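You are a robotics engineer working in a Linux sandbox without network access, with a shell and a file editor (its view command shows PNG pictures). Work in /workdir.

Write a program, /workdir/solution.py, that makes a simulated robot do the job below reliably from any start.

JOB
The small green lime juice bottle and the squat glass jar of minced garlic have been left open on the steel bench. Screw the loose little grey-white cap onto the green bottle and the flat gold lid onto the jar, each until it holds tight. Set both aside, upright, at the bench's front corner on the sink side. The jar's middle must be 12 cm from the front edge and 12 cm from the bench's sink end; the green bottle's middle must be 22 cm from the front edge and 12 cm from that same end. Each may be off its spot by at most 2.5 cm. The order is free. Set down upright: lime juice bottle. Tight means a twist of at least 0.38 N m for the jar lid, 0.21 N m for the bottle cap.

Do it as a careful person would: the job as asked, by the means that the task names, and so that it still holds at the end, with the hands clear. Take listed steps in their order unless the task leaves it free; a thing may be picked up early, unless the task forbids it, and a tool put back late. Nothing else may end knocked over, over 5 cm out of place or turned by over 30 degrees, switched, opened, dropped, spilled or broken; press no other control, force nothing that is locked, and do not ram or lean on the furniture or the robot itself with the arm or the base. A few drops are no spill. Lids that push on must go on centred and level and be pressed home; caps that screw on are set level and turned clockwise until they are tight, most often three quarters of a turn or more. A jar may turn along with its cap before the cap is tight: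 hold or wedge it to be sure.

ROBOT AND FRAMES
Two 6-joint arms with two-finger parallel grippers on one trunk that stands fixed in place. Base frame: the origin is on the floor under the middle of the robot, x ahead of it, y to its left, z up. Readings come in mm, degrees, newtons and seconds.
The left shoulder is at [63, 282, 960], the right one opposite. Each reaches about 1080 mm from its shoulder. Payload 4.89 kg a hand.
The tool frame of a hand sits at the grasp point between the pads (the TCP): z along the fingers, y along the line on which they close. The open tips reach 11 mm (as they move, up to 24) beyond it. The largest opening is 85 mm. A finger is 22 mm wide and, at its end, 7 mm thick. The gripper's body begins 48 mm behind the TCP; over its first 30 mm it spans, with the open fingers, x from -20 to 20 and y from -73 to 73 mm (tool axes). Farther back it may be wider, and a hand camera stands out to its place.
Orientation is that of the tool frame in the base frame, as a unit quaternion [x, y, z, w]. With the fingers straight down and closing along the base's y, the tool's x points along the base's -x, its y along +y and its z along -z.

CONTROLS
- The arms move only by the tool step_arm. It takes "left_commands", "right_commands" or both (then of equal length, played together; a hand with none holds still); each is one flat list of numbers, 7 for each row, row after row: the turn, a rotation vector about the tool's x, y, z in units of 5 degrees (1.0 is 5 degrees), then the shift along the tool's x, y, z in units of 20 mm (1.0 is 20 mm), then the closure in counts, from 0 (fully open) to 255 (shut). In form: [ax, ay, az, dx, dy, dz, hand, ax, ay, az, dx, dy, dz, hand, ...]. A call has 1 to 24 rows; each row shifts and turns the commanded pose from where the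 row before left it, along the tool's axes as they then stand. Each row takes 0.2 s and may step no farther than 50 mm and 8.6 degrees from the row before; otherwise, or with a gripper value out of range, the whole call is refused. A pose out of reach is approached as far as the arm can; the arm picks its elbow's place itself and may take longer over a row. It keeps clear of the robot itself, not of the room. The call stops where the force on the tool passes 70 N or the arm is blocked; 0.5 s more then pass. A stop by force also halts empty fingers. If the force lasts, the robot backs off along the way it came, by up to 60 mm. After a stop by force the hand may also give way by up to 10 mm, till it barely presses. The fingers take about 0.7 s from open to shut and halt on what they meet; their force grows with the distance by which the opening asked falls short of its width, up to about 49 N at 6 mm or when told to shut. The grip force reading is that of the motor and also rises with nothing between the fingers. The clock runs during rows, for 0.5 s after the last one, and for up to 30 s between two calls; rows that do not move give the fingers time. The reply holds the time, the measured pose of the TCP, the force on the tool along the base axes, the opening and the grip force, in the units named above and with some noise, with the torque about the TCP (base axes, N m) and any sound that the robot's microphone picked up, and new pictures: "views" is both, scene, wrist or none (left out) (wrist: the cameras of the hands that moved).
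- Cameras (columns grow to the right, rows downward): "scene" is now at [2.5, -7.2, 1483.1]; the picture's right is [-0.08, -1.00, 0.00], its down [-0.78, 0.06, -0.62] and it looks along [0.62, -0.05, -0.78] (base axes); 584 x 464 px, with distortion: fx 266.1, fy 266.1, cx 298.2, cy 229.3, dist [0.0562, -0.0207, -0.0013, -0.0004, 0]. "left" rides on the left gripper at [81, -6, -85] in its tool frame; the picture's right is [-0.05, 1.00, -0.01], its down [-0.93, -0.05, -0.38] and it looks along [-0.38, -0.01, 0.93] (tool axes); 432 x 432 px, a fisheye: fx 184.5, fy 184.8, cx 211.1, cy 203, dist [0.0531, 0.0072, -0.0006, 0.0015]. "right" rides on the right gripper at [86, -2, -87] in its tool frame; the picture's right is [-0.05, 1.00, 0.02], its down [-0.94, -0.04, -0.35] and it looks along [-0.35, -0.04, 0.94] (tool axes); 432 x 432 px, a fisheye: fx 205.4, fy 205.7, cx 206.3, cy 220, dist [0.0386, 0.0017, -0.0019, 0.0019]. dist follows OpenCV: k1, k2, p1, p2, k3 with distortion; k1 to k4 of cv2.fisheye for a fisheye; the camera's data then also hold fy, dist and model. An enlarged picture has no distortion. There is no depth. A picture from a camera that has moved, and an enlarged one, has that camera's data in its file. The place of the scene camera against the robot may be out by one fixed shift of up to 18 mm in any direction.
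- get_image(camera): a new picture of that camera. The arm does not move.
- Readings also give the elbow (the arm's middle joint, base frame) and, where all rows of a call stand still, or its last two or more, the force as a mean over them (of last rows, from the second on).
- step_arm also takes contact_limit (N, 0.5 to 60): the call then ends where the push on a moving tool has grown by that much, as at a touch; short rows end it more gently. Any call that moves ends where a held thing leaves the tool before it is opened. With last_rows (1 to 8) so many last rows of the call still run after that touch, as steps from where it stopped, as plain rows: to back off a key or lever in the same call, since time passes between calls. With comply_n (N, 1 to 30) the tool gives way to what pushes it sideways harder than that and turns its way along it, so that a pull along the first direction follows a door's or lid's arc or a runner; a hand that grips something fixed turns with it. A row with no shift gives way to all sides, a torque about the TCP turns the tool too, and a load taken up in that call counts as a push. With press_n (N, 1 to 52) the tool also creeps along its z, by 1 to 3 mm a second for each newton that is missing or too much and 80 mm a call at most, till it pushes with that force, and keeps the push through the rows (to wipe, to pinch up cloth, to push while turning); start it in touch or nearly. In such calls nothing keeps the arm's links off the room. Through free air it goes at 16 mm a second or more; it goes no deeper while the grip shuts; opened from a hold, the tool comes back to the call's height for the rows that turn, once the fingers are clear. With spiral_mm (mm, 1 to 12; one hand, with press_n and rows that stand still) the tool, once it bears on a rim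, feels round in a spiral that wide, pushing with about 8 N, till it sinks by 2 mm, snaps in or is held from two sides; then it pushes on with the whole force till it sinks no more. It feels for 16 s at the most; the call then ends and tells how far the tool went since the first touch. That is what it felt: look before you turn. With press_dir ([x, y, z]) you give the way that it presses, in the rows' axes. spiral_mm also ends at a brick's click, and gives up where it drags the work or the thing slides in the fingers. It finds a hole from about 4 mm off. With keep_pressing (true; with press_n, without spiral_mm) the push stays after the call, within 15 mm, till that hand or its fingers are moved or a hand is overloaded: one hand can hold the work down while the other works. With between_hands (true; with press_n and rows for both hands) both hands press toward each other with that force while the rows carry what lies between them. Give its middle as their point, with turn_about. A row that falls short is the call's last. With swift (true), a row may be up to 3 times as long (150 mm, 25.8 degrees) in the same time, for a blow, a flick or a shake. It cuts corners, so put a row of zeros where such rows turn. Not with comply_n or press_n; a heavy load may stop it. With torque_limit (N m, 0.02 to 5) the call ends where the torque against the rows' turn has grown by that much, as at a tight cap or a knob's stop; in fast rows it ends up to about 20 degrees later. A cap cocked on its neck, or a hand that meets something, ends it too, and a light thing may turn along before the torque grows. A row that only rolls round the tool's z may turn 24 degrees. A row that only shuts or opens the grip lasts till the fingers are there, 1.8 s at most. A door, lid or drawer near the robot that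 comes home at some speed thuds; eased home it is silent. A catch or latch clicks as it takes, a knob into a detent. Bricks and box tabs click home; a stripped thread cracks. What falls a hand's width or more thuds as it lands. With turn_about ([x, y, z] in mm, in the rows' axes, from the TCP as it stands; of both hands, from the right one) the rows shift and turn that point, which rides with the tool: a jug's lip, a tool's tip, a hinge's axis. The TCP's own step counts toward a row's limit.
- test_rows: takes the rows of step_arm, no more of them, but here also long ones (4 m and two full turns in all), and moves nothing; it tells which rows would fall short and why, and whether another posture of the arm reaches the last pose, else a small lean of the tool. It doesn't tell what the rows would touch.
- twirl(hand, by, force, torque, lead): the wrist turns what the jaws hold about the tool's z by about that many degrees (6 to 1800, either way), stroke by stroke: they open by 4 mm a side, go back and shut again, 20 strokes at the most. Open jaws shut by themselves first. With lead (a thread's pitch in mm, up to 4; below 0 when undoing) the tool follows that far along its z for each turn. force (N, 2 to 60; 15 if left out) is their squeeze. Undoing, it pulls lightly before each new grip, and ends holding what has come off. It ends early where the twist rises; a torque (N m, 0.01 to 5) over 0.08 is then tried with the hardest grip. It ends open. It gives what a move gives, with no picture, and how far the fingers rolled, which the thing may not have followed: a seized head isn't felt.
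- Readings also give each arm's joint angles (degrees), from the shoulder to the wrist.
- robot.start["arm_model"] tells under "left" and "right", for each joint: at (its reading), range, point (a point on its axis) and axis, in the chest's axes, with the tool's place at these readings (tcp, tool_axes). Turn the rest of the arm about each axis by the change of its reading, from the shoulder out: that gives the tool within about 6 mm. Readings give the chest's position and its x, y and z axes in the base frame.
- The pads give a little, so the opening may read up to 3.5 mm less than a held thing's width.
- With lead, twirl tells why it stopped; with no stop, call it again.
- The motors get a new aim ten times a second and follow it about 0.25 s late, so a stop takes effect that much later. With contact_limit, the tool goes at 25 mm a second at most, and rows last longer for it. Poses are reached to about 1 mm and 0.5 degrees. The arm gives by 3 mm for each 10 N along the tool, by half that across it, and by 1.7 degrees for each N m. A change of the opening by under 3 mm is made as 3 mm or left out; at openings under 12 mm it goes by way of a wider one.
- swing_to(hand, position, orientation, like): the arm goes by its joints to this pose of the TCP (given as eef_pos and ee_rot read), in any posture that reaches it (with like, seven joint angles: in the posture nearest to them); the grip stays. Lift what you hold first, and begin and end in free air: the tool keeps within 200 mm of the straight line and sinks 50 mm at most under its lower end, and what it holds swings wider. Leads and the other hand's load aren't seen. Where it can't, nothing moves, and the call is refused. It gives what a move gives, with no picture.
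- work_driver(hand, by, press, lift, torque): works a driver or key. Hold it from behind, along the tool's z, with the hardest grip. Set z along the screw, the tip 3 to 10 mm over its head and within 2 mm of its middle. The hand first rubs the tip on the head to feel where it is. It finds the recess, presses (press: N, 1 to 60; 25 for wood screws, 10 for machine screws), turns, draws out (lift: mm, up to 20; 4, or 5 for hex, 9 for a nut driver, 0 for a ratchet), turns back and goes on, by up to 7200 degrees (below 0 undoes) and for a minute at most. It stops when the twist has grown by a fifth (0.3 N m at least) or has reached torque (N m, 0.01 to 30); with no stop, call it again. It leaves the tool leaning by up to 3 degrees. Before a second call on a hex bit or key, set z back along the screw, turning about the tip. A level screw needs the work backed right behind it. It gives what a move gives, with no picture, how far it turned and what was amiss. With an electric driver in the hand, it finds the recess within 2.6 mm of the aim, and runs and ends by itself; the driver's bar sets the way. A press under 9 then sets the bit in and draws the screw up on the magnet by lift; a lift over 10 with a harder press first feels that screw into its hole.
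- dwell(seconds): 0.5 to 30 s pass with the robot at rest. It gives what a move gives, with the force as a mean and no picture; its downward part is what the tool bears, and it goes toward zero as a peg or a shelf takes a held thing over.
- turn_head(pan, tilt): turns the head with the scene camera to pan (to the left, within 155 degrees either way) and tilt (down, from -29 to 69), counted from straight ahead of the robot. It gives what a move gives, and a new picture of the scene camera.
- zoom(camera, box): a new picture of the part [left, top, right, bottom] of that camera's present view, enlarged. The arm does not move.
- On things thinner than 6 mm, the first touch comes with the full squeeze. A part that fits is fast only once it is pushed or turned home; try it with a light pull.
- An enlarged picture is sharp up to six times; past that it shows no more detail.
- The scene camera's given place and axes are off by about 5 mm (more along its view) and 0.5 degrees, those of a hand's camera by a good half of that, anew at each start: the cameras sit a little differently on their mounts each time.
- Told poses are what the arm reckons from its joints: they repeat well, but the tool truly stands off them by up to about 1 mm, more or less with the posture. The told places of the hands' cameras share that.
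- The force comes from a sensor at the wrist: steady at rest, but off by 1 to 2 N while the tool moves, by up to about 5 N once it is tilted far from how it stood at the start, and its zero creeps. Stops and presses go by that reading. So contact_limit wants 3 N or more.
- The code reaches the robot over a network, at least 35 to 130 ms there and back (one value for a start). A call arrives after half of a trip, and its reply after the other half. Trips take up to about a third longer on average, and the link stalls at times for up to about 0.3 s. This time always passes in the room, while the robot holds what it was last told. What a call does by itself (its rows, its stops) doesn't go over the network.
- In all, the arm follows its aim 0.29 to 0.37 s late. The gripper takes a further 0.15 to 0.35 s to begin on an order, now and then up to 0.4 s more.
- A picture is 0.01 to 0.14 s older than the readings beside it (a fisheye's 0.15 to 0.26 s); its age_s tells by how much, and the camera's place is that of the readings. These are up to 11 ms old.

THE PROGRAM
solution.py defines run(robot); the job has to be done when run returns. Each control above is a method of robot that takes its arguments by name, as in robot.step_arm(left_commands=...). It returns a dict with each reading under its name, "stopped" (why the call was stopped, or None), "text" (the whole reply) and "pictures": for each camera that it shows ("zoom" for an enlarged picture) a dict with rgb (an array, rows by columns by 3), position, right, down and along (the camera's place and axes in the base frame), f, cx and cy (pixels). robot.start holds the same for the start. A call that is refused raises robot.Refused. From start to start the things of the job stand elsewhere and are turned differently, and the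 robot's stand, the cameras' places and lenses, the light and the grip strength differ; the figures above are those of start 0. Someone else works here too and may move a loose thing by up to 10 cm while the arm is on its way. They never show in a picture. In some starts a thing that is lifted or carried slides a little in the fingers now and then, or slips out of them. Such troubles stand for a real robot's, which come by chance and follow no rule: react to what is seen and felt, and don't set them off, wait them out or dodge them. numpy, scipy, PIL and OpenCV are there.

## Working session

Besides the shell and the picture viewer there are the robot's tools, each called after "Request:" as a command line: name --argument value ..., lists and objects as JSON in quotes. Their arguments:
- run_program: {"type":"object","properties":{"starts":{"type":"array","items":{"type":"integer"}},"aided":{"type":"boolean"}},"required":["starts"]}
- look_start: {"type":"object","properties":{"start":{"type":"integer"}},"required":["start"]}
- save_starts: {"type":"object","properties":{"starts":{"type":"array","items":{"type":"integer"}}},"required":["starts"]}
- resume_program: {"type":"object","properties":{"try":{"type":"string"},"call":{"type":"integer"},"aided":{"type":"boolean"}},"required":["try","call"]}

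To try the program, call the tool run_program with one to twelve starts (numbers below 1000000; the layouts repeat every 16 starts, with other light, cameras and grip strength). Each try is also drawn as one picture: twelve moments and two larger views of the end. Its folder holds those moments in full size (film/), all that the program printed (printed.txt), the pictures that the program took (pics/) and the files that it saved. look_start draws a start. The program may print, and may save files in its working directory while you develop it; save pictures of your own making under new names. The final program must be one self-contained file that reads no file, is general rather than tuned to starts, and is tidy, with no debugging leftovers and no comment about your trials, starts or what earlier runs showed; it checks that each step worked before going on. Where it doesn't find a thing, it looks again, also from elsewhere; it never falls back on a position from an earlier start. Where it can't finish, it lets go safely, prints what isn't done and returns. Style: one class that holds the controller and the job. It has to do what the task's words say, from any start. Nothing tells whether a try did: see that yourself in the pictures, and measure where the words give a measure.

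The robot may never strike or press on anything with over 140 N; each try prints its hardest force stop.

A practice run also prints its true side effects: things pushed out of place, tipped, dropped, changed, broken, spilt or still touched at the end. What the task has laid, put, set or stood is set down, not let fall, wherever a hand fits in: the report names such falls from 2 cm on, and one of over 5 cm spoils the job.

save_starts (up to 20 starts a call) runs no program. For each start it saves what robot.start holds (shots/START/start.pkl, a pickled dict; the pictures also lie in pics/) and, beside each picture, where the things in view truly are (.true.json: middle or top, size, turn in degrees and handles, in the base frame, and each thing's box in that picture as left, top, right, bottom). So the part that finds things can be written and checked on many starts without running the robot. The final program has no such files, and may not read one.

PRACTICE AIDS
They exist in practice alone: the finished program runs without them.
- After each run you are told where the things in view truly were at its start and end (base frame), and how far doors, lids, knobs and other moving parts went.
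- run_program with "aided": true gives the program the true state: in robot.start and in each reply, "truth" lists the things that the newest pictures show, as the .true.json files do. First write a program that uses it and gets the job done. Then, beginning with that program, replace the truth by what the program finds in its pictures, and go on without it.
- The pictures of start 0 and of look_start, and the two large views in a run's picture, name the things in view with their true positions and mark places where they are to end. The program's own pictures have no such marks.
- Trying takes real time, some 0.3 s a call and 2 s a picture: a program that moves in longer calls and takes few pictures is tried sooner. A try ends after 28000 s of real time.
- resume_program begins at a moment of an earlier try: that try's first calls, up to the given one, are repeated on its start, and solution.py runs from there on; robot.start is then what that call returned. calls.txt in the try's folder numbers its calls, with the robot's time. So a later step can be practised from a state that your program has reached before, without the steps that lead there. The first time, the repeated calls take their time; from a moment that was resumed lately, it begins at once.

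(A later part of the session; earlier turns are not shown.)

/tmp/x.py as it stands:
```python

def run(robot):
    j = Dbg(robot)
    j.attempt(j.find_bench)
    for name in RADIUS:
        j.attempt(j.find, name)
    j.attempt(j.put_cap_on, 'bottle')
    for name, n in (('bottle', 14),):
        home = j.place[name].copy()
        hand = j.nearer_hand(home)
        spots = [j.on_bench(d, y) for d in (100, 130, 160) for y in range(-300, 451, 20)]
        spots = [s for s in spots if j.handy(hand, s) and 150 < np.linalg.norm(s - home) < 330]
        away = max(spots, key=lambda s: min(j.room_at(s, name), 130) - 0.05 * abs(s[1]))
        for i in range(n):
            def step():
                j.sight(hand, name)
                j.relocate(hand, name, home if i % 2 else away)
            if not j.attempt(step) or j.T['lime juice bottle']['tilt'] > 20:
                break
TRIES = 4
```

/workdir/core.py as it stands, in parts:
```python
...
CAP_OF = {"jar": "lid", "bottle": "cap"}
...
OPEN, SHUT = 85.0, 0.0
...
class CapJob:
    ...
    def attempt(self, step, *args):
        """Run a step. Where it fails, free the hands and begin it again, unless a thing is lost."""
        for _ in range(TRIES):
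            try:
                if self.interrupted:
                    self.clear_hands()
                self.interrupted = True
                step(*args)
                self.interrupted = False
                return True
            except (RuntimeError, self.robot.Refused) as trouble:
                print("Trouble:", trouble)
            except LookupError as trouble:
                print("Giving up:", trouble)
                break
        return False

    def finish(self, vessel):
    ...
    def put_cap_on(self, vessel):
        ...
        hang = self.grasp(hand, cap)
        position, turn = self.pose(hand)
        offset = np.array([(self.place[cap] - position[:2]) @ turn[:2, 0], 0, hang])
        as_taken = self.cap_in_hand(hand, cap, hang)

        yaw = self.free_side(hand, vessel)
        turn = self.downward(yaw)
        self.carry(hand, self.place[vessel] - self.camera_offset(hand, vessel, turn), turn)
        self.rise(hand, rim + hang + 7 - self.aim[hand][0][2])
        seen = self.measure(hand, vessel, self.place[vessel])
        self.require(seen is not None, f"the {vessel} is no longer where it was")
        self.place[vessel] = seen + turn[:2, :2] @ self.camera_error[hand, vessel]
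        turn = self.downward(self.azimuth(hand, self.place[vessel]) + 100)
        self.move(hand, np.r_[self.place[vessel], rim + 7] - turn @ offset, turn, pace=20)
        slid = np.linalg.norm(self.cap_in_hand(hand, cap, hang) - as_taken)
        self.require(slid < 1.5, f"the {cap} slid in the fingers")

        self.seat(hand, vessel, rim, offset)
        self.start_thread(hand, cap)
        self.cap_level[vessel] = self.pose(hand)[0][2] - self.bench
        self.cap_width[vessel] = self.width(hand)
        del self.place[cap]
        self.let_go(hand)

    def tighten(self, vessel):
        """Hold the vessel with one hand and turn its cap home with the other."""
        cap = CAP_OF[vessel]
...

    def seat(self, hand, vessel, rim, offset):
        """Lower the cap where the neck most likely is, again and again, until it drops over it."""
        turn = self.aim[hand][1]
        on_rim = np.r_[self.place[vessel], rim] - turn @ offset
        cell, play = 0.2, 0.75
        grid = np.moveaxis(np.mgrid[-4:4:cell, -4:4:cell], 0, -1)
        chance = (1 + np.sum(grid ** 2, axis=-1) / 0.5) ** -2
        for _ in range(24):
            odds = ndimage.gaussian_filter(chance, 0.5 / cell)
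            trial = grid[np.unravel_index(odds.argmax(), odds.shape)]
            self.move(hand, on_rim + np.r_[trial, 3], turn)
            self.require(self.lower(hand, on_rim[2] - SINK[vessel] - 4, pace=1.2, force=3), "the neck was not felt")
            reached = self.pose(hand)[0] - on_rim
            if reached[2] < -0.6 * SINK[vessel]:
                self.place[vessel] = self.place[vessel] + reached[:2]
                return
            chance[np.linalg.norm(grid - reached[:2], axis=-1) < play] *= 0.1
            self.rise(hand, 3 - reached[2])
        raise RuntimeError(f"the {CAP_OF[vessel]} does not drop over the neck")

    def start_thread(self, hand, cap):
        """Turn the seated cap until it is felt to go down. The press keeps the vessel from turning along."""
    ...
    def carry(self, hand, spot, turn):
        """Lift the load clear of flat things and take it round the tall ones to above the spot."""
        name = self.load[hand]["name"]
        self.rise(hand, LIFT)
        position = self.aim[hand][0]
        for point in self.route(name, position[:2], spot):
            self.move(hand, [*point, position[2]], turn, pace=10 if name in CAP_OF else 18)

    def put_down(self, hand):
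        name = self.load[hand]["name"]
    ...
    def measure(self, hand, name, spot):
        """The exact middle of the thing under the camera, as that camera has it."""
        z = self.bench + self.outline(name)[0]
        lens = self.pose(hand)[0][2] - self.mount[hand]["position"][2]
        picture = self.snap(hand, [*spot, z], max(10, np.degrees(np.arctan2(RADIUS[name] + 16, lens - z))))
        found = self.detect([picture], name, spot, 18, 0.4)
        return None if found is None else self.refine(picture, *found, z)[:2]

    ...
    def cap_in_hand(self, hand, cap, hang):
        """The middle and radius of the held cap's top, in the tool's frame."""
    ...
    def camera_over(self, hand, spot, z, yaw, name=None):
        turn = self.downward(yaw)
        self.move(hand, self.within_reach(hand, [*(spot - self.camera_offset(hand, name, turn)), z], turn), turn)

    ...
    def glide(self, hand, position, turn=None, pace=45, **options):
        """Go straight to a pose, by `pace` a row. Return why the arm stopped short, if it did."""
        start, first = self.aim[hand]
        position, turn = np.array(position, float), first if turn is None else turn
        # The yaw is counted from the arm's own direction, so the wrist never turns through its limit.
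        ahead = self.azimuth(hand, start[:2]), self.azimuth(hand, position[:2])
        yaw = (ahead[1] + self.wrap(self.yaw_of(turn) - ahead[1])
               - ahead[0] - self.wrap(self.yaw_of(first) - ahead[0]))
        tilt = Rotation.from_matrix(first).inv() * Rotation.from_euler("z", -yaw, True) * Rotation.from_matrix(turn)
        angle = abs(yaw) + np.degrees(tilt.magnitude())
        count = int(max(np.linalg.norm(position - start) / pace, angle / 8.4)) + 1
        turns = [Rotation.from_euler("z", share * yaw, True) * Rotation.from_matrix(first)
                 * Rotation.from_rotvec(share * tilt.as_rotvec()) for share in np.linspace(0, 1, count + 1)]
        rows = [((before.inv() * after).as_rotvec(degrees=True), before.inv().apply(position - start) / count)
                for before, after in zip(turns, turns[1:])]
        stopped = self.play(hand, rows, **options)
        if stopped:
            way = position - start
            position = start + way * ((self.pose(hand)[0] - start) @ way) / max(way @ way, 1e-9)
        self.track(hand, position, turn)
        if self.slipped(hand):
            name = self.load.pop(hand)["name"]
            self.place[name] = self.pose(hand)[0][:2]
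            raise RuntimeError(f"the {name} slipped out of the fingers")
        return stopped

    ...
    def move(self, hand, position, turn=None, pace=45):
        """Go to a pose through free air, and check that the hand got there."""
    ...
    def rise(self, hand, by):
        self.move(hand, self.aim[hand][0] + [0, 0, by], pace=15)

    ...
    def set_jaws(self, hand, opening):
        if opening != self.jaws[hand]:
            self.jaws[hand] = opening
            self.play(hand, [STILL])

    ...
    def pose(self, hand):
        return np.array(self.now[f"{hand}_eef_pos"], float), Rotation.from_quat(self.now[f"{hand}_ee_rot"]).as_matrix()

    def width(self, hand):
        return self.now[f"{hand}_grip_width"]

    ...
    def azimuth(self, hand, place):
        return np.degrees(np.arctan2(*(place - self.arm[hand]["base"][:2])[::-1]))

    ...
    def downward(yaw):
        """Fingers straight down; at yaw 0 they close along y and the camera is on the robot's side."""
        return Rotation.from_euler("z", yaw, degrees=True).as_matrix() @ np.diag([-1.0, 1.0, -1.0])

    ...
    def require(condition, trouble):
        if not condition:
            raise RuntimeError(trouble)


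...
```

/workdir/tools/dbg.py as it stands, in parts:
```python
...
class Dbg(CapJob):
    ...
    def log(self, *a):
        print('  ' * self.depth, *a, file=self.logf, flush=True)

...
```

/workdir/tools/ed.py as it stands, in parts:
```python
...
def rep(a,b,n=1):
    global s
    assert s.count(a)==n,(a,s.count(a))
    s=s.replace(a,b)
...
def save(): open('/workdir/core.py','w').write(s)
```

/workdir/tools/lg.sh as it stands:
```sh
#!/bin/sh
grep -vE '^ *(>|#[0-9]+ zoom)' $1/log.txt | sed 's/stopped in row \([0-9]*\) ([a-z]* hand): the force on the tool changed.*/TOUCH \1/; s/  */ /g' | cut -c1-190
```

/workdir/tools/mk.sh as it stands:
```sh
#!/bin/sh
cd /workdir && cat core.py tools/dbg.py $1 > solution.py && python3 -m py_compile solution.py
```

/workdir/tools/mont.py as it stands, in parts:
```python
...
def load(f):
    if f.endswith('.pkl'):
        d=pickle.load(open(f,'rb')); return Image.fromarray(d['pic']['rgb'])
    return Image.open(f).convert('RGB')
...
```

```bash
cd /workdir && tools/lg.sh runs/025_start41 | awk '/< hold/{c++} c==1' | awk '/end_hold/{exit} {print}' | grep -v '< twist' | cut -c1-170 | head -90
```

```text
 < hold right jar place [620.84 0.32] err [-0.16, 0.32]
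 #102 t209 l 1 [620.9, 0.3, 1078.2] yaw 23.2 F [-0.2, 0.0, 0.0] M [0.01, -0.05, 0.01] w 69.9 
 #103 t211 l 2 [621.2, -0.0, 1014.6] yaw 23.2 F [0.1, -0.1, 0.6] M [0.0, -0.02, 0.0] w 69.9 
 #104 t214 l 14 {'contact_limit': 4} [621.2, 0.0, 979.3] yaw 23.2 F [-0.2, 0.0, 0.3] M [0.0, -0.05, -0.01] w 69.9 
 #105 dwell ('l', [-0.3, -0.1, 0.4], [0.02, -0.06, -0.01]) ('r', [-0.7, 3.6, -1.4], [-0.13, -0.1, -0.6]) 
 #106 t218 l 1 [621.1, 0.0, 979.6] yaw 23.2 F [-0.3, 0.0, 0.7] M [0.02, -0.08, -0.01] w 55.6 
 #107 t224 l 24 {'torque_limit': 0.38} [621.0, 0.0, 979.3] yaw -5.6 F [0.0, 0.5, 0.5] M [0.0, -0.02, -0.05] w 55.6 stopped in row 21 (left hand): the torque grew by the a
 T jar lid [621.0, 0.0, 965.0] yaw -79.0 tilt 0 [959.0, 971.0] 
 #108 t225 l 1 [621.0, -0.1, 979.3] yaw -5.8 F [0.0, -0.3, 0.3] M [0.03, -0.03, 0.05] w 55.6 
 #109 dwell ('l', [0.1, -0.2, 0.6], [0.01, -0.03, 0.06]) ('r', [-0.2, 3.9, -1.7], [-0.11, -0.14, -0.67]) 
 #110 t228 l 1 [621.0, -0.1, 979.3] yaw -6.2 F [0.5, -0.2, 0.6] M [0.01, 0.0, 0.13] w 55.6 
 #111 dwell ('l', [0.2, 0.1, 0.3], [-0.01, 0.0, 0.08]) ('r', [-0.5, 4.2, -2.0], [-0.1, -0.22, -0.78]) 
 #112 t230 l 1 [621.0, -0.1, 979.3] yaw -6.7 F [0.1, 0.2, 0.0] M [-0.04, -0.02, 0.37] w 55.6 
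 #113 dwell ('l', [0.1, 0.5, 0.4], [-0.05, -0.05, 0.34]) ('r', [-0.4, 4.0, -2.3], [-0.08, -0.23, -1.01]) 
 #114 t232 l 1 [621.0, -0.1, 979.3] yaw -7.5 F [-0.1, 0.4, 0.3] M [-0.03, -0.03, 0.4] w 55.6 
 #115 dwell ('l', [-0.2, 0.2, 0.6], [0.04, -0.04, 0.37]) ('r', [0.0, 3.8, -2.6], [-0.09, -0.23, -0.99]) 
 #116 t234 l 1 [621.0, -0.2, 979.3] yaw -8.3 F [-0.2, -0.7, 0.4] M [0.02, -0.01, 0.43] w 55.6 
 #117 dwell ('l', [0.0, -0.2, 0.2], [-0.03, 0.03, 0.43]) ('r', [-0.5, 4.5, -2.3], [-0.1, -0.28, -1.1]) 
 #118 t236 l 1 [621.0, -0.2, 979.3] yaw -8.7 F [-0.5, 0.1, 0.4] M [0.04, -0.06, 0.45] w 55.6 
 #119 dwell ('l', [0.3, -0.2, 0.0], [-0.02, 0.03, 0.45]) ('r', [-0.8, 4.5, -2.3], [-0.1, -0.28, -1.11]) 
 #120 t238 l 1 [621.0, -0.2, 979.3] yaw -9.5 F [-0.5, -0.7, 0.6] M [0.15, -0.07, 0.47] w 55.6 
 #121 dwell ('l', [-0.2, 0.2, 0.3], [0.07, -0.03, 0.46]) ('r', [0.0, 3.7, -2.2], [-0.1, -0.19, -1.08]) 
 #122 t240 l 1 [621.0, -0.2, 979.3] yaw -10.2 F [0.3, 0.1, 0.1] M [-0.03, 0.0, 0.49] w 55.6 
 #123 dwell ('l', [0.3, -0.6, 0.1], [0.03, 0.05, 0.46]) ('r', [-0.5, 4.5, -2.1], [-0.12, -0.24, -1.11]) 
 #124 t242 l 1 [621.0, -0.2, 979.3] yaw -10.9 F [-0.3, -0.5, 0.0] M [0.09, -0.05, 0.51] w 55.6 
 #125 dwell ('l', [-0.6, 0.2, 0.6], [0.04, -0.07, 0.47]) ('r', [0.1, 3.8, -2.2], [-0.1, -0.16, -1.08]) 
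 #126 t244 l 1 [621.0, -0.1, 979.3] yaw -11.6 F [-0.1, 0.0, 0.1] M [-0.01, -0.07, 0.52] w 55.6 
 #127 dwell ('l', [-0.2, -0.1, 0.2], [-0.04, -0.03, 0.52]) ('r', [-0.6, 4.3, -2.3], [-0.06, -0.25, -1.17]) 
 #128 t246 l 1 [621.0, -0.2, 979.3] yaw -12.2 F [-0.1, 0.1, 0.1] M [-0.05, 0.0, 0.54] w 55.6 
 #129 dwell ('l', [-0.4, -0.3, 0.1], [0.02, -0.03, 0.52]) ('r', [-0.6, 4.2, -1.8], [-0.14, -0.23, -1.13]) 
 #130 t249 l 1 [621.0, -0.2, 979.3] yaw -12.9 F [-0.4, -0.5, 0.0] M [0.02, -0.01, 0.55] w 55.6 
 #131 dwell ('l', [-0.9, 0.2, 0.7], [0.03, -0.1, 0.56]) ('r', [0.4, 4.3, -2.2], [-0.1, -0.18, -1.2]) 
 #132 t251 l 1 [621.0, -0.2, 979.3] yaw -13.4 F [-0.4, -0.4, 0.2] M [0.06, -0.07, 0.55] w 55.6 
 #133 dwell ('l', [-0.7, 0.1, 0.9], [0.03, -0.07, 0.53]) ('r', [-0.2, 4.4, -2.3], [-0.13, -0.21, -1.21]) 
 #134 t253 l 1 [621.0, -0.2, 979.3] yaw -14.0 F [-0.6, -0.2, 0.7] M [0.09, -0.06, 0.57] w 55.6 
 #135 dwell ('l', [0.1, 0.0, 0.3], [-0.08, 0.0, 0.57]) ('r', [-0.1, 4.3, -2.1], [-0.06, -0.2, -1.22]) 
 #136 t255 l 1 [621.0, -0.2, 979.2] yaw -14.9 F [-0.3, 0.0, 0.5] M [0.05, -0.02, 0.59] w 55.6 
 #137 dwell ('l', [-0.5, 0.3, 0.8], [-0.01, -0.05, 0.52]) ('r', [-0.4, 4.1, -2.1], [-0.09, -0.17, -1.18]) 
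 #138 t257 l 1 [621.0, -0.2, 979.2] yaw -15.4 F [-0.3, 0.0, 0.0] M [0.01, -0.04, 0.59] w 55.6 
 #139 dwell ('l', [-0.6, 0.2, 0.2], [-0.06, -0.08, 0.58]) ('r', [-0.1, 4.4, -2.3], [-0.07, -0.23, -1.28]) 
 #140 t259 l 1 [621.0, -0.2, 979.2] yaw -16.1 F [-0.3, 0.1, 0.2] M [-0.04, -0.02, 0.61] w 55.6 
 #141 dwell ('l', [-1.0, 0.4, 0.9], [0.03, -0.05, 0.59]) ('r', [0.0, 4.2, -1.8], [-0.15, -0.22, -1.26]) 
 #142 t261 l 1 [621.0, -0.2, 979.2] yaw -16.8 F [-0.1, 0.6, 0.1] M [-0.11, -0.03, 0.62] w 55.6 
 #143 dwell ('l', [-0.2, 0.0, -0.1], [-0.09, 0.0, 0.61]) ('r', [-0.7, 4.5, -2.2], [-0.07, -0.26, -1.31]) 
 #144 t263 l 1 [621.0, -0.2, 979.2] yaw -17.5 F [-1.4, 0.6, 1.1] M [0.03, -0.1, 0.63] w 55.6 
 #145 dwell ('l', [-0.6, 0.2, 0.3], [-0.04, -0.1, 0.61]) ('r', [-0.2, 4.6, -2.3], [-0.1, -0.21, -1.32]) 
 #146 t266 l 1 [621.0, -0.2, 979.2] yaw -18.2 F [-0.1, 0.1, 0.0] M [0.01, 0.0, 0.63] w 55.6 
 #147 dwell ('l', [-0.1, 0.1, 0.4], [-0.08, -0.01, 0.59]) ('r', [0.0, 4.1, -2.0], [-0.08, -0.21, -1.23]) 
 #148 t268 l 1 [621.0, -0.2, 979.2] yaw -18.9 F [-0.1, -0.3, 0.0] M [0.02, -0.03, 0.62] w 55.6 
 #149 dwell ('l', [-0.3, -0.2, 0.1], [-0.02, -0.05, 0.62]) ('r', [-0.4, 4.3, -2.1], [-0.13, -0.24, -1.29]) 
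 #150 t270 l 1 [621.0, -0.2, 979.2] yaw -19.6 F [-0.2, -0.6, 0.2] M [0.01, -0.01, 0.63] w 55.6 
 #151 dwell ('l', [-0.6, 0.2, 0.5], [0.0, -0.05, 0.63]) ('r', [-0.2, 4.2, -2.2], [-0.11, -0.18, -1.28]) 
 #152 t272 l 1 [621.0, -0.2, 979.2] yaw -20.3 F [-0.4, -0.2, 0.4] M [0.01, -0.06, 0.63] w 55.6 
 #153 dwell ('l', [0.0, 0.0, 0.0], [-0.05, 0.01, 0.64]) ('r', [-0.2, 4.5, -2.4], [-0.07, -0.28, -1.36]) 
 #154 t274 l 1 [621.0, -0.2, 979.2] yaw -21.0 F [-0.5, -0.2, 0.1] M [0.07, -0.09, 0.62] w 55.6 
 #155 dwell ('l', [-0.4, -0.1, 0.5], [0.02, -0.02, 0.63]) ('r', [-0.3, 4.2, -2.2], [-0.11, -0.23, -1.28]) 
 #156 t276 l 1 [621.0, -0.2, 979.2] yaw -21.7 F [-0.1, -0.3, 0.0] M [0.03, -0.03, 0.63] w 55.6 
 #157 dwell ('l', [-0.4, 0.0, 0.2], [0.07, -0.05, 0.62]) ('r', [-0.6, 4.1, -2.1], [-0.14, -0.21, -1.29]) 
 #158 t278 l 1 [621.0, -0.2, 979.2] yaw -22.4 F [-0.5, -0.4, 0.1] M [0.03, -0.05, 0.63] w 55.6 
 #159 dwell ('l', [-0.6, 0.0, 0.2], [0.02, -0.05, 0.62]) ('r', [-0.6, 4.3, -2.5], [-0.09, -0.24, -1.31]) 
 #160 t280 l 1 [621.0, -0.2, 979.2] yaw -22.8 F [0.0, -0.5, 0.0] M [0.0, -0.02, 0.72] w 55.6 
 T garlic jar [621.0, -1.0, 942.0] yaw -57.0 tilt 0 [918.0, 967.0] 
 #161 dwell ('l', [-0.5, -0.4, 0.0], [0.03, -0.04, 0.73]) ('r', [0.0, 4.3, -2.0], [-0.11, -0.19, -1.4]) 
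 T garlic jar [621.0, 0.0, 942.0] yaw -57.0 tilt 0 [918.0, 967.0] 
 #162 t283 l 1 [621.0, -0.2, 979.2] yaw -24.5 F [-0.1, 0.1, 0.2] M [-0.02, -0.02, -0.02] w 73.6 
 #163 t284 l 4 [621.0, -0.4, 1078.3] yaw -24.5 F [-0.2, -0.1, -0.3] M [0.01, -0.04, 0.0] w 73.6 
 #164 t286 r 1 [622.0, -0.3, 940.4] yaw 1.6 F [-0.8, 4.3, -1.7] M [-0.12, -0.16, -0.69] w 85.3 
 #165 t287 r 3 [552.1, -2.4, 950.3] yaw 1.7 F [-0.1, 4.1, -2.1] M [-0.12, -0.2, -0.66] w 85.3 
 #166 t290 r 9 [538.9, -171.7, 1080.6] yaw 1.7 F [-1.0, 4.5, -1.7] M [-0.13, -0.15, -0.74] w 85.3 
 #167 t293 r 10 [429.9, -483.1, 1230.6] yaw 0.0 F [0.5, 0.8, -0.3] M [-0.1, 0.09, 0.0] w 85.3 
```

```bash
cd /workdir && cat runs/01[3-9]_*/printed.txt runs/02*/printed.txt 2>/dev/null | grep -oE '(jar|bottle) probes [0-9]+' | sort | uniq -c; grep -l "does not drop" runs/*/printed.txt; grep -n -B12 -A6 "fingers felt nothing" runs/025_start44/log.txt | cut -c1-180 | head -60; grep -n -A14 "the bottle slipped" runs/025_start48/log.txt | cut -c1-180 | head -30;  grep -n -B8 "the bottle slipped" runs/025_start48/log.txt | cut -c1-250 | head -12
```

```text
     25 bottle probes 1
      9 bottle probes 2
      4 bottle probes 3
      1 bottle probes 4
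     29 jar probes 1
      1 jar probes 11
      5 jar probes 2
      1 jar probes 5
      1 jar probes 6
      1 jar probes 8
      1 jar probes 9
runs/025_start47/printed.txt
76-       #32 t72 r 22  [690.4, 89.2, 1095.1] yaw 123.7 F [-0.3, -0.7, -0.4] M [0.12, -0.05, -0.01] w 85.2  
77-       > measure right jar
78-         #33 zoom {'camera': 'right', 'box': [168, 65, 266, 164]} 
79-       < measure right jar [737.24  16.5 ] place [733.01  23.45] err [-2.99, 3.45]
80-     < pinpoint right jar  place [735.15  20.29] err [-0.85, 0.29]
81-   < sight right jar [735.15  20.29] place [735.15  20.29] err [-0.85, 0.29]
82-   > feel_rim right jar
83-     #34 t75 r 1  [690.5, 88.8, 1095.5] yaw 123.6 F [-0.4, -0.5, -0.2] M [0.09, -0.06, -0.01] w 37.2  
84-     #35 t78 r 10  [734.7, 20.0, 1095.3] yaw 43.2 F [-0.3, -0.2, -0.6] M [0.04, -0.03, -0.01] w 37.2  
85-     #36 t79 r 2  [735.3, 20.5, 1024.9] yaw 43.2 F [-0.8, 0.0, 0.5] M [0.03, -0.12, 0.0] w 37.2  
86-           T garlic jar [738.0, 73.0, 962.0] yaw 174.0 tilt 0 [937.0, 988.0] 
87-     #37 t83 r 17 {'contact_limit': 4} [734.9, 20.4, 990.3] yaw 43.2 F [-0.7, 0.4, 0.9] M [-0.04, -0.09, -0.01] w 37.2  
88:   ! feel_rim RuntimeError('the fingers felt nothing')
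89: ! put_cap_on RuntimeError('the fingers felt nothing')
90- > clear_hands
91-   #38 t84 r 1  [734.9, 20.4, 990.4] yaw 43.2 F [-0.7, 0.3, 1.1] M [-0.03, -0.09, 0.0] w 55.2  
92-         T garlic jar [738.0, 74.0, 962.0] yaw 174.0 tilt 0 [937.0, 988.0] 
93-   #39 t86 r 4  [735.2, 19.6, 1095.4] yaw 43.2 F [-0.5, 0.3, 0.2] M [-0.03, -0.06, -0.02] w 55.2  
94-   #40 t90 r 14  [430.2, -482.8, 1229.2] yaw -0.0 F [-0.5, -0.4, 0.0] M [0.06, -0.06, 0.0] w 85.2  
95- < clear_hands 
527:     ! carry RuntimeError('the bottle slipped out of the fingers')
528:   ! relocate RuntimeError('the bottle slipped out of the fingers')
529: ! tighten RuntimeError('the bottle slipped out of the fingers')
530- > clear_hands
531-   #222 t397 l 1  [573.0, 59.1, 946.9] yaw 15.3 F [0.6, -0.3, -0.1] M [0.04, 0.08, -0.02] w 66.8  
532-         T lime juice bottle [576.0, 56.0, 920.0] yaw 81.0 tilt 0 [877.0, 963.0] 
533-         T bottle cap [576.0, 56.0, 963.0] yaw 132.0 tilt 0 [951.0, 975.0] 
534-   #223 t398 l 4  [573.2, 59.4, 1036.6] yaw 15.3 F [0.1, -0.8, 0.0] M [0.1, 0.01, -0.01] w 66.8  
535-   #224 t401 l 11  [428.5, 482.5, 1228.8] yaw 0.1 F [1.1, -0.6, -0.2] M [0.09, 0.13, 0.0] w 84.8  
536- < clear_hands 
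537- > tighten bottle
538-   > sight left bottle
539-     > glance left bottle
540-       #225 t404 l 11  [626.6, 124.1, 1036.2] yaw 55.0 F [0.1, -1.2, 0.1] M [0.15, 0.04, -0.02] w 84.8  
541-       #226 zoom {'camera': 'left', 'box': [118, 42, 273, 197]} 
542-     < glance left bottle True place [575.35  53.89] err [-0.65, -2.11]
543-   < sight left bottle [575.35  53.89] place [575.35  53.89] err [-0.65, -2.11]
519-             T lime juice bottle [575.0, 80.0, 937.0] yaw 90.0 tilt 0 [893.0, 980.0] 
520-             T bottle cap [575.0, 80.0, 980.0] yaw 141.0 tilt 0 [968.0, 992.0] 
521-       #220 t394 l 1  [573.9, 69.2, 946.8] yaw 17.2 F [0.2, -0.6, -0.7] M [0.07, 0.03, 0.0] w 49.1  
522-             T lime juice bottle [575.0, 70.0, 936.0] yaw 88.0 tilt 0 [893.0, 980.0] 
523-             T bottle cap [575.0, 70.0, 980.0] yaw 139.0 tilt 0 [968.0, 991.0] 
524-       #221 t395 l 1  [573.0, 59.1, 946.9] yaw 15.3 F [0.8, -0.6, -1.4] M [0.08, 0.11, -0.01] w 48.4  
525-             T lime juice bottle [574.0, 60.0, 936.0] yaw 82.0 tilt 0 [893.0, 980.0] 
526-             T bottle cap [574.0, 60.0, 980.0] yaw 133.0 tilt 0 [968.0, 991.0] 
527:     ! carry RuntimeError('the bottle slipped out of the fingers')
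528:   ! relocate RuntimeError('the bottle slipped out of the fingers')
529: ! tighten RuntimeError('the bottle slipped out of the fingers')
```

```bash
cd /workdir && cp core.py core_v2.py && cat tools/ed.py && PYTHONPATH=tools python3 - <<'EOF'
from ed import *
rep('''        self.rise(hand, rim + hang + 7 - self.aim[hand][0][2])
        seen = self.measure(hand, vessel, self.place[vessel])
        self.require(seen is not None, f"the {vessel} is no longer where it was")
        self.place[vessel] = seen + turn[:2, :2] @ self.camera_error[hand, vessel]
        turn = self.downward(self.azimuth(hand, self.place[vessel]) + 100)
        self.move(hand, np.r_[self.place[vessel], rim + 7] - turn @ offset, turn, pace=20)
        slid = np.linalg.norm(self.cap_in_hand(hand, cap, hang) - as_taken)
        self.require(slid < 1.5, f"the {cap} slid in the fingers")

        self.seat(hand, vessel, rim, offset)
        self.start_thread(hand, cap)
''', '''        self.rise(hand, rim + hang + 7 - self.aim[hand][0][2])
        for probes in (5, 8, 14):
            seen = self.measure(hand, vessel, self.place[vessel])
            self.require(seen is not None, f"the {vessel} is no longer where it was")
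            self.place[vessel] = seen + self.downward(yaw)[:2, :2] @ self.camera_error[hand, vessel]
            turn = self.downward(self.azimuth(hand, self.place[vessel]) + 100)
            self.move(hand, np.r_[self.place[vessel], rim + 7] - turn @ offset, turn, pace=20)
            slid = np.linalg.norm(self.cap_in_hand(hand, cap, hang) - as_taken)
            self.require(slid < 1.5, f"the {cap} slid in the fingers")
            if self.seat(hand, vessel, rim, offset, probes):
                break
            self.rise(hand, 4)
            self.camera_over(hand, self.place[vessel], rim + hang + 7, yaw, vessel)
        else:
            raise RuntimeError(f"the {cap} does not drop over the neck")

        self.start_thread(hand, cap)
''')
rep('''    def seat(self, hand, vessel, rim, offset):
        """Lower the cap where the neck most likely is, again and again, until it drops over it."""''',
'''    def seat(self, hand, vessel, rim, offset, probes):
        """Lower the cap where the neck most likely is, again and again. Tell whether it dropped over it."""''')
rep("        for _ in range(24):\n            odds", "        for _ in range(probes):\n            odds")
rep('''                self.place[vessel] = self.place[vessel] + reached[:2]
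                return
''','''                self.place[vessel] = self.place[vessel] + reached[:2]
                return True
''')
rep('''        raise RuntimeError(f"the {CAP_OF[vessel]} does not drop over the neck")
''','''        return False
''')
rep('''            name = self.load.pop(hand)["name"]
            self.place[name] = self.pose(hand)[0][:2]
            raise RuntimeError(f"the {name} slipped out of the fingers")
''','''            name = self.load[hand]["name"]
            self.load[hand]["width"] = self.width(hand)
            self.require(self.width(hand) < self.jaws[hand] + 1, f"the {name} slid in the fingers")
            del self.load[hand]
            self.place[name] = self.pose(hand)[0][:2]
            raise RuntimeError(f"the {name} slipped out of the fingers")
''')
save()
EOF
python3 - <<'EOF'
import re,glob
# commanded opening vs reading after slips
for d in ['024_start36','025_start40','025_start44','025_start48']:
    L=open(f'/workdir/runs/{d}/log.txt').read().split('\n')
    for i,l in enumerate(L):
        if '< grasp' in l and ('jar' in l or 'bottle' in l):
            ws=[re.search(r' w ([\d.]+)',x).group(1) for x in L[max(0,i-8):i] if re.search(r'#\d+ t.* w ',x)][-2:]
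            after=[]
            for x in L[i:]:
                if '< carry' in x or '! carry' in x: break
                m=re.search(r'#\d+ t.* w ([\d.]+)',x)
                if m: after.append(m.group(1))
            print(d,l.split()[3],ws,after[:2],after[-4:], 'SLIP' if '! carry' in x else '')
EOF
```

```text
s=open('/workdir/core.py').read()
def rep(a,b,n=1):
    global s
    assert s.count(a)==n,(a,s.count(a))
    s=s.replace(a,b)
def between(a,b,new):
    global s
    i=s.index(a); j=s.index(b,i); s=s[:i]+new+s[j:]
def save(): open('/workdir/core.py','w').write(s)
024_start36 jar ['66.0', '66.0'] ['66.0', '66.0'] ['66.0', '66.0'] 
024_start36 jar ['65.1', '65.1'] ['65.1', '58.9'] ['65.1', '58.9'] SLIP
024_start36 jar ['65.7', '65.7'] ['64.8', '64.8'] ['64.8', '64.8', '64.8'] 
024_start36 bottle ['46.8', '47.1'] ['47.1', '47.1'] ['47.1', '47.1', '47.1', '44.3'] SLIP
024_start36 bottle ['50.5', '50.8'] ['50.8', '50.8'] ['50.8', '50.8', '50.8', '50.8'] 
024_start36 bottle ['50.8', '51.1'] ['51.1', '51.1'] ['50.5', '50.5', '50.5', '50.5'] 
025_start40 jar ['61.2', '61.2'] ['61.2', '61.2'] ['61.2', '61.2'] 
025_start40 jar ['62.4', '62.4'] ['62.4', '62.4'] ['62.4', '62.4', '62.4'] 
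025_start40 bottle ['52.0', '52.4'] ['52.4', '52.4'] ['52.4', '52.4', '52.4', '52.4'] 
025_start40 bottle ['52.0', '52.4'] ['52.4', '52.4'] ['52.4', '52.4', '52.4', '47.6'] SLIP
025_start40 bottle ['51.2', '51.6'] ['51.6', '51.6'] ['51.6', '51.6', '51.6', '51.6'] 
025_start44 jar ['64.8', '64.8'] ['59.2'] ['59.2'] SLIP
025_start44 jar ['65.5', '65.5'] ['65.5', '65.2'] ['65.5', '65.2'] 
025_start44 jar ['65.5', '65.5'] ['65.5', '65.5'] ['65.5', '65.5', '65.2'] 
025_start44 bottle ['48.8', '49.6'] ['49.2', '44.9'] ['49.2', '44.9'] SLIP
025_start44 bottle ['49.9', '50.9'] ['50.4', '50.4'] ['50.4', '50.4', '50.4', '50.4'] 
025_start44 bottle ['48.8', '49.2'] ['49.2', '49.2'] ['47.5', '47.5', '47.5', '47.5'] 
025_start48 jar ['63.7', '63.7'] ['63.7', '63.7'] ['63.7', '63.7'] 
025_start48 jar ['63.2', '63.2'] ['63.2', '58.5'] ['63.2', '58.5'] SLIP
025_start48 jar ['63.2', '63.2'] ['63.2', '63.2'] ['63.2', '63.2'] 
025_start48 bottle ['50.4', '50.7'] ['50.7', '50.7'] ['49.1', '49.1', '49.1', '48.4'] SLIP
025_start48 bottle ['50.7', '51.2'] ['51.2', '51.2'] ['51.2', '51.2', '51.2', '51.2'] 
025_start48 bottle ['50.7', '51.2'] ['51.2', '51.2'] ['51.2', '51.2', '51.2', '51.2'] 
```

```bash
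cd /workdir && sed -i 's/self.require(self.width(hand) < self.jaws\[hand\] + 1, /self.require(self.width(hand) < self.jaws[hand] + 2, /' core.py && tools/mk.sh
```

```text
(no output)
```

Request:
run_program --starts '[47,48,36]' --aided true

```text
start 47: the program ran to its end; ended at 528 s after 325 calls; force stops 1, the hardest at 121 N; side effects: none; picture: runs/026_start47/film.png
truly, at the start (base frame, mm): lime juice bottle middle [591.0, 149.0, 945.0], turned -124.0 degrees; garlic jar middle [617.0, -89.0, 928.0], turned -45.0 degrees; packing bench top [956.0, 399.0, 905.0], turned -86.0 degrees
truly, at the end (base frame, mm): lime juice bottle middle [800.0, -314.0, 945.0], turned -65.0 degrees; garlic jar middle [699.0, -323.0, 928.0], turned -106.0 degrees; packing bench top [956.0, 399.0, 905.0], turned -86.0 degrees; jar lid middle [699.0, -323.0, 949.0], turned 90.0 degrees
truly, parts that move: top supply cabinet drawer slides from 0 (shut) to 475 (open) mm: 0 at the start, 0 to 0 on the way, 0 at the end; second supply cabinet drawer slides from 0 (shut) to 475 (open) mm: 0 at the start, 0 to 0 on the way, 0 at the end; returned clamshell lid turns from 0 (shut) to 150 (open) degrees: -0 at the start, -0 to -0 on the way, -0 at the end; empty clamshell lid turns from 0 (shut) to 150 (open) degrees: -0 at the start, -0 to -0 on the way, -0 at the end
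Trouble: the cap slipped out of the fingers
Both are closed tight and set aside.
calls 325 t 527.9 cpu 24 ['jar probes 1', 'jar twist 0.71/5', 'bottle probes 1', 'bottle twist 0.37/3'] {'jar': [700.73, -322.12], 'bottle': [800.45, -314.7]}

start 48: the program ran to its end; ended at 530 s after 311 calls; force stops 0; side effects: none; picture: runs/026_start48/film.png
truly, at the start (base frame, mm): lime juice bottle middle [576.0, 268.0, 920.0], turned 132.0 degrees; garlic jar middle [741.0, 53.0, 899.0], turned -125.0 degrees; packing bench top [894.0, 429.0, 877.0], turned -86.0 degrees; bottle cap middle [615.0, 404.0, 888.0], turned -63.0 degrees; jar lid middle [666.0, -27.0, 882.0], turned -37.0 degrees
truly, at the end (base frame, mm): lime juice bottle middle [745.0, -265.0, 920.0], turned 27.0 degrees; garlic jar middle [646.0, -273.0, 899.0], turned 161.0 degrees; packing bench top [894.0, 429.0, 877.0], turned -86.0 degrees; jar lid middle [646.0, -273.0, 919.0], turned -177.0 degrees
truly, parts that move: top supply cabinet drawer slides from 0 (shut) to 465 (open) mm: 0 at the start, 0 to 0 on the way, 0 at the end; second supply cabinet drawer slides from 0 (shut) to 465 (open) mm: 0 at the start, 0 to 0 on the way, 0 at the end; returned clamshell lid turns from 0 (shut) to 150 (open) degrees: -0 at the start, -0 to -0 on the way, -0 at the end; empty clamshell lid turns from 0 (shut) to 150 (open) degrees: -0 at the start, -0 to -0 on the way, -0 at the end
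Trouble: the fingers felt nothing
Both are closed tight and set aside.
calls 311 t 530.2 cpu 24 ['jar probes 1', 'jar twist 0.63/4', 'bottle probes 1', 'bottle twist 0.47/4'] {'jar': [646.44, -273.3], 'bottle': [746.09, -265.02]}

start 36: the program ran to its end; ended at 569 s after 353 calls; force stops 0; side effects: none; picture: runs/026_start36/film.png
truly, at the start (base frame, mm): lime juice bottle middle [650.0, 271.0, 946.0], turned -173.0 degrees; garlic jar middle [584.0, 86.0, 927.0], turned 70.0 degrees; packing bench top [905.0, 356.0, 904.0], turned -89.0 degrees; bottle cap middle [620.0, 338.0, 915.0], turned -136.0 degrees; jar lid middle [623.0, -99.0, 909.0], turned -102.0 degrees; returned clamshell lid middle [835.0, 412.0, 969.0], turned to -0.0 degrees (shut 0.0, open 150.0); mouldy strawberry middle [815.0, 389.0, 921.0], turned -157.0 degrees; strawberry middle [838.0, 364.0, 923.0], turned 26.0 degrees; strawberry middle [796.0, 450.0, 923.0], turned 27.0 degrees; stirring paddle middle [790.0, -3.0, 908.0], turned -89.0 degrees; returned clamshell middle [835.0, 412.0, 928.0], turned -63.0 degrees
truly, at the end (base frame, mm): lime juice bottle middle [703.0, -349.0, 946.0], turned -155.0 degrees; garlic jar middle [602.0, -351.0, 927.0], turned 65.0 degrees; packing bench top [905.0, 356.0, 904.0], turned -89.0 degrees; jar lid middle [602.0, -351.0, 949.0], turned 98.0 degrees; bottle cap middle [703.0, -349.0, 988.0], turned 94.0 degrees
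truly, parts that move: returned clamshell lid turns from 0 (shut) to 150 (open) degrees: -0 at the start, -0 to -0 on the way, -0 at the end; top supply cabinet drawer slides from 0 (shut) to 475 (open) mm: 0 at the start, 0 to 0 on the way, 0 at the end; second supply cabinet drawer slides from 0 (shut) to 475 (open) mm: 0 at the start, 0 to 0 on the way, 0 at the end; empty clamshell lid turns from 0 (shut) to 150 (open) degrees: -0 at the start, -0 to -0 on the way, -0 at the end
Trouble: the cap slid in the fingers
Both are closed tight and set aside.
calls 353 t 569.2 cpu 24 ['jar probes 1', 'jar twist 0.64/4', 'bottle probes 2', 'bottle twist 0.40/4'] {'jar': [605.63, -351.95], 'bottle': [705.6, -349.33]}
```

```bash
cd /workdir && grep -n -B45 -A40 "the cap slipped" runs/026_start47/log.txt | grep -vE '^[0-9]+- *(>|#[0-9]+ zoom)' | sed 's/  */ /g' | cut -c1-260 | head -110
```

```text
332- #145 t268 l 11 [561.8, 78.7, 1064.9] yaw -116.9 F [-0.1, 0.4, 0.1] M [-0.05, 0.0, 0.0] w 6.5 
335- < measure left bottle [592.99 149.49] place [590.72 149.91] err [-0.28, 0.91]
336- #147 t274 l 22 [620.2, 221.5, 1065.1] yaw 62.9 F [-0.2, -0.3, -0.2] M [0.05, -0.02, -0.02] w 6.5 
339- < measure left bottle [588.86 149.84] place [590.72 149.91] err [-0.28, 0.91]
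340- < pinpoint left bottle place [590.92 149.66] err [-0.08, 0.66]
343- #149 t276 l 6 [689.1, 448.0, 1065.3] yaw 85.3 F [-0.1, -0.1, 0.4] M [-0.01, -0.02, -0.03] w 6.5 
345- < glance left cap True place [690.83 371.09] err [-0.17, 0.09]
346- < sight left cap [690.83 371.09] place [690.83 371.09] err [-0.17, 0.09]
348- #151 t277 l 1 [690.3, 449.3, 1064.8] yaw 85.7 F [0.0, 0.1, 0.3] M [-0.01, 0.02, -0.03] w 6.5 
351- < measure left cap [688.84 370.41] place [690.83 371.09] err [-0.17, 0.09]
352- #153 t282 l 22 [691.7, 292.8, 1064.4] yaw -94.6 F [-0.4, 0.2, 0.6] M [-0.04, -0.03, -0.02] w 6.5 
355- < measure left cap [693.49 372.1 ] place [690.83 371.09] err [-0.17, 0.09]
356- < pinpoint left cap place [691.17 371.25] err [0.17, 0.25]
358- #155 t284 l 1 [691.6, 293.0, 1064.3] yaw -94.6 F [-0.3, 0.6, 0.0] M [-0.08, -0.03, -0.02] w 44.5 
359- #156 t287 l 11 [690.8, 371.1, 1064.3] yaw -4.0 F [-0.3, -0.1, 0.2] M [0.01, -0.05, 0.0] w 44.5 
360- #157 t288 l 3 [691.1, 370.9, 970.3] yaw -4.2 F [0.0, 0.3, 0.2] M [-0.06, 0.0, 0.0] w 44.5 
363- < confirm left cap place [691.17 371.25] err [0.17, 0.25]
364- #159 t293 l 24 {'contact_limit': 4} [690.8, 371.0, 926.4] yaw -4.2 F [-0.8, 0.2, 1.3] M [-0.03, -0.04, 0.01] w 44.5 stopped in row 24 (left hand): the force on the tool changed by as much as was asked; the 
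365- #160 t294 l 1 [690.8, 371.0, 931.5] yaw -4.2 F [-0.3, 0.7, -0.1] M [-0.09, -0.04, -0.03] w 44.5 
366- #161 t296 l 1 [690.8, 371.0, 931.5] yaw -4.2 F [-0.3, 0.5, 0.3] M [-0.08, -0.04, -0.02] w 25.2 
367- < grasp left cap 26.536091585515692 place [691.17 371.25] err [0.17, 0.25]
370- < cap_in_hand left cap [ 6.39 1.12 11.7 ] place [691.17 371.25] err [0.17, 0.25]
372- #163 t297 l 2 [691.0, 371.0, 949.4] yaw -4.2 F [0.2, 0.1, -0.4] M [-0.02, 0.03, -0.02] w 25.2 
373- T bottle cap [691.0, 371.0, 934.0] yaw -136.0 tilt 0 [923.0, 944.0] 
374- #164 t299 l 10 [672.2, 282.8, 959.7] yaw 15.1 F [-1.7, 1.2, 8.2] M [0.01, -0.02, -0.03] w 0.0 stopped in row 7 (left hand): the force on the tool passed its limit at 121 N (the reading 
375- T bottle cap [677.0, 282.0, 921.0] yaw -126.0 tilt 40 [901.0, 941.0] 
376: ! carry RuntimeError('the cap slipped out of the fingers')
377: ! put_cap_on RuntimeError('the cap slipped out of the fingers')
379- #165 t300 l 1 [672.1, 282.7, 959.6] yaw 15.1 F [-0.5, 0.4, -0.2] M [-0.07, -0.07, -0.03] w 18.4 
380- T bottle cap [673.0, 294.0, 916.0] yaw -111.0 tilt 0 [905.0, 926.0] 
381- #166 t302 l 4 [672.0, 283.9, 1060.4] yaw 15.1 F [-0.2, 0.3, -0.4] M [-0.05, -0.02, -0.03] w 18.4 
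382- #167 t303 l 1 [672.9, 282.8, 1065.2] yaw 15.2 F [-0.1, 0.6, 0.0] M [-0.08, 0.0, -0.04] w 18.4 
383- #168 t305 l 8 [430.6, 483.1, 1230.6] yaw -0.0 F [0.0, -0.1, 0.0] M [0.0, -0.02, -0.01] w 85.3 
384- < clear_hands 
387- < gather bottle left place [590.92 149.66] err [-0.08, 0.66]
390- #169 t308 l 9 [619.9, 222.9, 1065.2] yaw 62.8 F [-0.3, 0.3, 0.1] M [-0.03, -0.04, 0.0] w 85.3 
392- < glance left bottle True place [590.59 149.48] err [-0.41, 0.48]
393- < sight left bottle [590.59 149.48] place [590.59 149.48] err [-0.41, 0.48]
395- #171 t311 l 1 [619.9, 222.9, 1065.2] yaw 63.1 F [-0.3, 0.1, 0.1] M [0.01, -0.04, -0.02] w 6.8 
396- #172 t314 l 11 [590.5, 150.0, 1065.1] yaw -26.9 F [-0.2, 0.2, 0.1] M [-0.03, -0.01, -0.02] w 6.8 
397- #173 t315 l 1 [590.3, 149.5, 1032.9] yaw -26.9 F [-0.4, 0.0, 0.1] M [-0.02, -0.04, 0.0] w 6.8 
398- #174 t318 l 18 {'contact_limit': 4} [590.6, 149.8, 1008.8] yaw -26.9 F [-0.1, 0.4, 0.8] M [-0.08, 0.0, -0.02] w 6.8 stopped in row 15 (left hand): the force on the tool changed by as much as was asked; the 
399- #175 t319 l 2 [590.6, 149.7, 1064.5] yaw -26.9 F [-0.6, 0.0, -0.5] M [0.01, -0.09, -0.03] w 6.8 
400- < feel_rim left bottle 984.7899502708232 place [590.59 149.48] err [-0.41, 0.48]
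402- #176 t322 l 11 [619.7, 222.0, 1064.8] yaw 62.9 F [-0.1, -0.1, 0.5] M [0.0, -0.01, -0.03] w 6.8 
405- < measure left bottle [589.19 149.41] place [590.59 149.48] err [-0.41, 0.48]
406- #178 t328 l 22 [560.9, 76.6, 1064.6] yaw -117.1 F [-0.4, 0.6, 0.2] M [-0.1, -0.04, -0.03] w 6.8 
409- < measure left bottle [593.32 149.34] place [590.59 149.48] err [-0.41, 0.48]
410- < pinpoint left bottle place [591.25 149.37] err [0.25, 0.37]
413- #180 t330 l 4 [662.1, 205.8, 1065.5] yaw -102.5 F [-0.4, -0.4, 0.8] M [0.04, -0.07, -0.03] w 6.8 
415- < glance left cap True place [673.38 294.28] err [0.38, 0.28]
417- #182 t331 l 1 [664.6, 216.6, 1064.2] yaw -101.4 F [-0.2, 0.1, 0.4] M [-0.02, -0.02, 0.0] w 6.8 
```

```bash
cd /workdir && cat tools/res.py; sed -n 158,168p runs/026_start47/calls.txt | cut -c1-250; grep -n "passed its limit" runs/026_start47/log.txt | cut -c1-400; grep -n "^ *BENCH" runs/026_start47/log.txt
```

```text
def resumed(robot, closed=(), tight=(), T0=None):
    st = dict(robot.start)
    st['pictures'] = {}
    tr = list(st.get('truth') or [])
    for h in HANDS + ('scene',):
        r = robot.get_image(camera=h)
        st['pictures'][h] = r['pictures'][h]
        tr += r.get('truth') or []
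    st['truth'] = tr
    robot.start = st
    j = Dbg(robot)
    t = j.T['packing bench']
    a = np.radians(t['yaw']); u = np.array([np.cos(a), np.sin(a)]); v = np.array([-u[1], u[0]]); k = t['size'][0] / 1600
    j.corner = np.array(t['top'][:2]) + u * (t['size'][0] / 2 + 20 * k) - v * (t['size'][1] / 2 + 20 * k)
    j.bench_axes = np.array([v, -u]); j.bench = t['top'][2]
    for n, full in _N.items():
        if full in j.T and not any(CAP_OF[c] == n for c in closed):
            j.place[n] = np.array(j.T[full]['centre'][:2])
    for c in closed:
        j.cap_level[c] = j.T[_N[c]]['size'][2] + (15.5 if c == 'bottle' else 14.5)
        j.cap_width[c] = 23 if c == 'bottle' else 53
    j.tight = set(tight)
    for h in HANDS:
        if j.width(h) < 83:
            j.jaws[h] = j.width(h)
    return j
158 287.9 s zoom
159 293.3 s step_arm
160 294.1 s step_arm
161 295.5 s step_arm
162 295.6 s zoom
163 296.8 s step_arm
164 298.6 s step_arm
165 300.5 s step_arm
166 301.9 s step_arm
167 302.8 s step_arm
168 305.0 s step_arm
374:     #164 t299 l 10  [672.2, 282.8, 959.7] yaw 15.1 F [-1.7, 1.2, 8.2] M [0.01, -0.02, -0.03] w 0.0 stopped in row 7 (left hand): the force on the tool passed its limit at 121 N (the reading 
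35: BENCH 904.8 [ 589.95 -450.68] [1.   0.07] [956.0, 399.0, 905.0] {'jar': array([623.66, -89.54]), 'bottle': array([598.66, 149.46]), 'lid': array([723.66, -64.54]), 'cap': array([703.66, 374.46])}
```

```bash
cd /workdir && cat > tools/capx.py <<'EOF'


def run(robot):
    LIFT_, SQ, PACE, CL = PARAMS
    Dbg.camera_on_tool = lambda self, hand: None
    Dbg.arm_sizes = lambda self, hand: {'base': np.array([63., 282 if hand == 'left' else -282, 960])}
    j = Dbg(robot)
    h = 'left'
    j.bench = 904.8
    j.jaws[h] = SHUT
    if SQ:
        j.set_jaws(h, j.width(h) - SQ)
    j.load[h] = dict(name='cap', width=j.width(h))
    try:
        j.rise(h, LIFT_)
        z = j.aim[h][0][2]
        for k in range(6):
            for p, yaw in (([655, 205], 32), ([691, 371], -4)):
                s = j.glide(h, [*p, z], j.downward(yaw), pace=PACE, **({'contact_limit': CL} if CL else {}))
                if s: print(s)
    except RuntimeError as e:
        print(e, j.now['t'], j.now['stopped'], j.pose(h)[0], j.width(h))
    j.load.pop(h, None)
    j.set_jaws(h, 45)
    j.rise(h, 60)
    r = robot.get_image(camera=h)
    print([(t['centre'], t.get('tilt')) for t in r['truth'] if t['name'] == 'bottle cap'])
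EOF
mkx(){ (echo; echo "PARAMS = $1"; cat tools/capx.py) > /tmp/x.py; tools/mk.sh /tmp/x.py; }; mkx "(18,0,18,0)"
```

```text
(no output)
```

Request:
resume_program --try "026_start47" --call 162 --aided true

```text
start 47: the program ran to its end; ended at 302 s after 5 calls; force stops 0; side effects: none; picture: runs/027_start47/film.png
truly, at the start (base frame, mm): lime juice bottle middle [591.0, 149.0, 945.0], turned -124.0 degrees; garlic jar middle [617.0, -89.0, 928.0], turned -45.0 degrees; packing bench top [956.0, 399.0, 905.0], turned -86.0 degrees
truly, at the end (base frame, mm): lime juice bottle middle [591.0, 149.0, 945.0], turned -124.0 degrees; garlic jar middle [699.0, -323.0, 928.0], turned -106.0 degrees; packing bench top [956.0, 399.0, 905.0], turned -86.0 degrees; bottle cap middle [666.0, 297.0, 916.0], turned -121.0 degrees; mouldy strawberry middle [908.0, 421.0, 922.0], turned -151.0 degrees; strawberry middle [934.0, 399.0, 924.0], turned 32.0 degrees; strawberry middle [882.0, 480.0, 924.0], turned 34.0 degrees; returned clamshell lid middle [925.0, 447.0, 972.0], turned to -0.0 degrees (shut 0.0, open 150.0); returned clamshell middle [925.0, 447.0, 930.0], turned -57.0 degrees; stirring paddle middle [876.0, 1.0, 909.0], turned -92.0 degrees; strawberry middle [969.0, 414.0, 923.0], turned -145.0 degrees; strawberry middle [915.0, 492.0, 924.0], turned -148.0 degrees; strawberry middle [943.0, 465.0, 924.0], turned 33.0 degrees; colander middle [1043.0, 192.0, 967.0], turned -61.0 degrees; jar lid middle [699.0, -323.0, 949.0], turned 90.0 degrees
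truly, parts that move: top supply cabinet drawer slides from 0 (shut) to 475 (open) mm: 0 at the start, 0 to 0 on the way, 0 at the end; second supply cabinet drawer slides from 0 (shut) to 475 (open) mm: 0 at the start, 0 to 0 on the way, 0 at the end; returned clamshell lid turns from 0 (shut) to 150 (open) degrees: -0 at the start, -0 to -0 on the way, -0 at the end; empty clamshell lid turns from 0 (shut) to 150 (open) degrees: -0 at the start, -0 to -0 on the way, -0 at the end
the cap slipped out of the fingers 298.4 stopped in row 7 (left hand): the held thing left the tool; the commanded pose is now the measured one [667.1 263.  948.7] 0.0
[([666.0, 297.0, 916.0], 0)]
```

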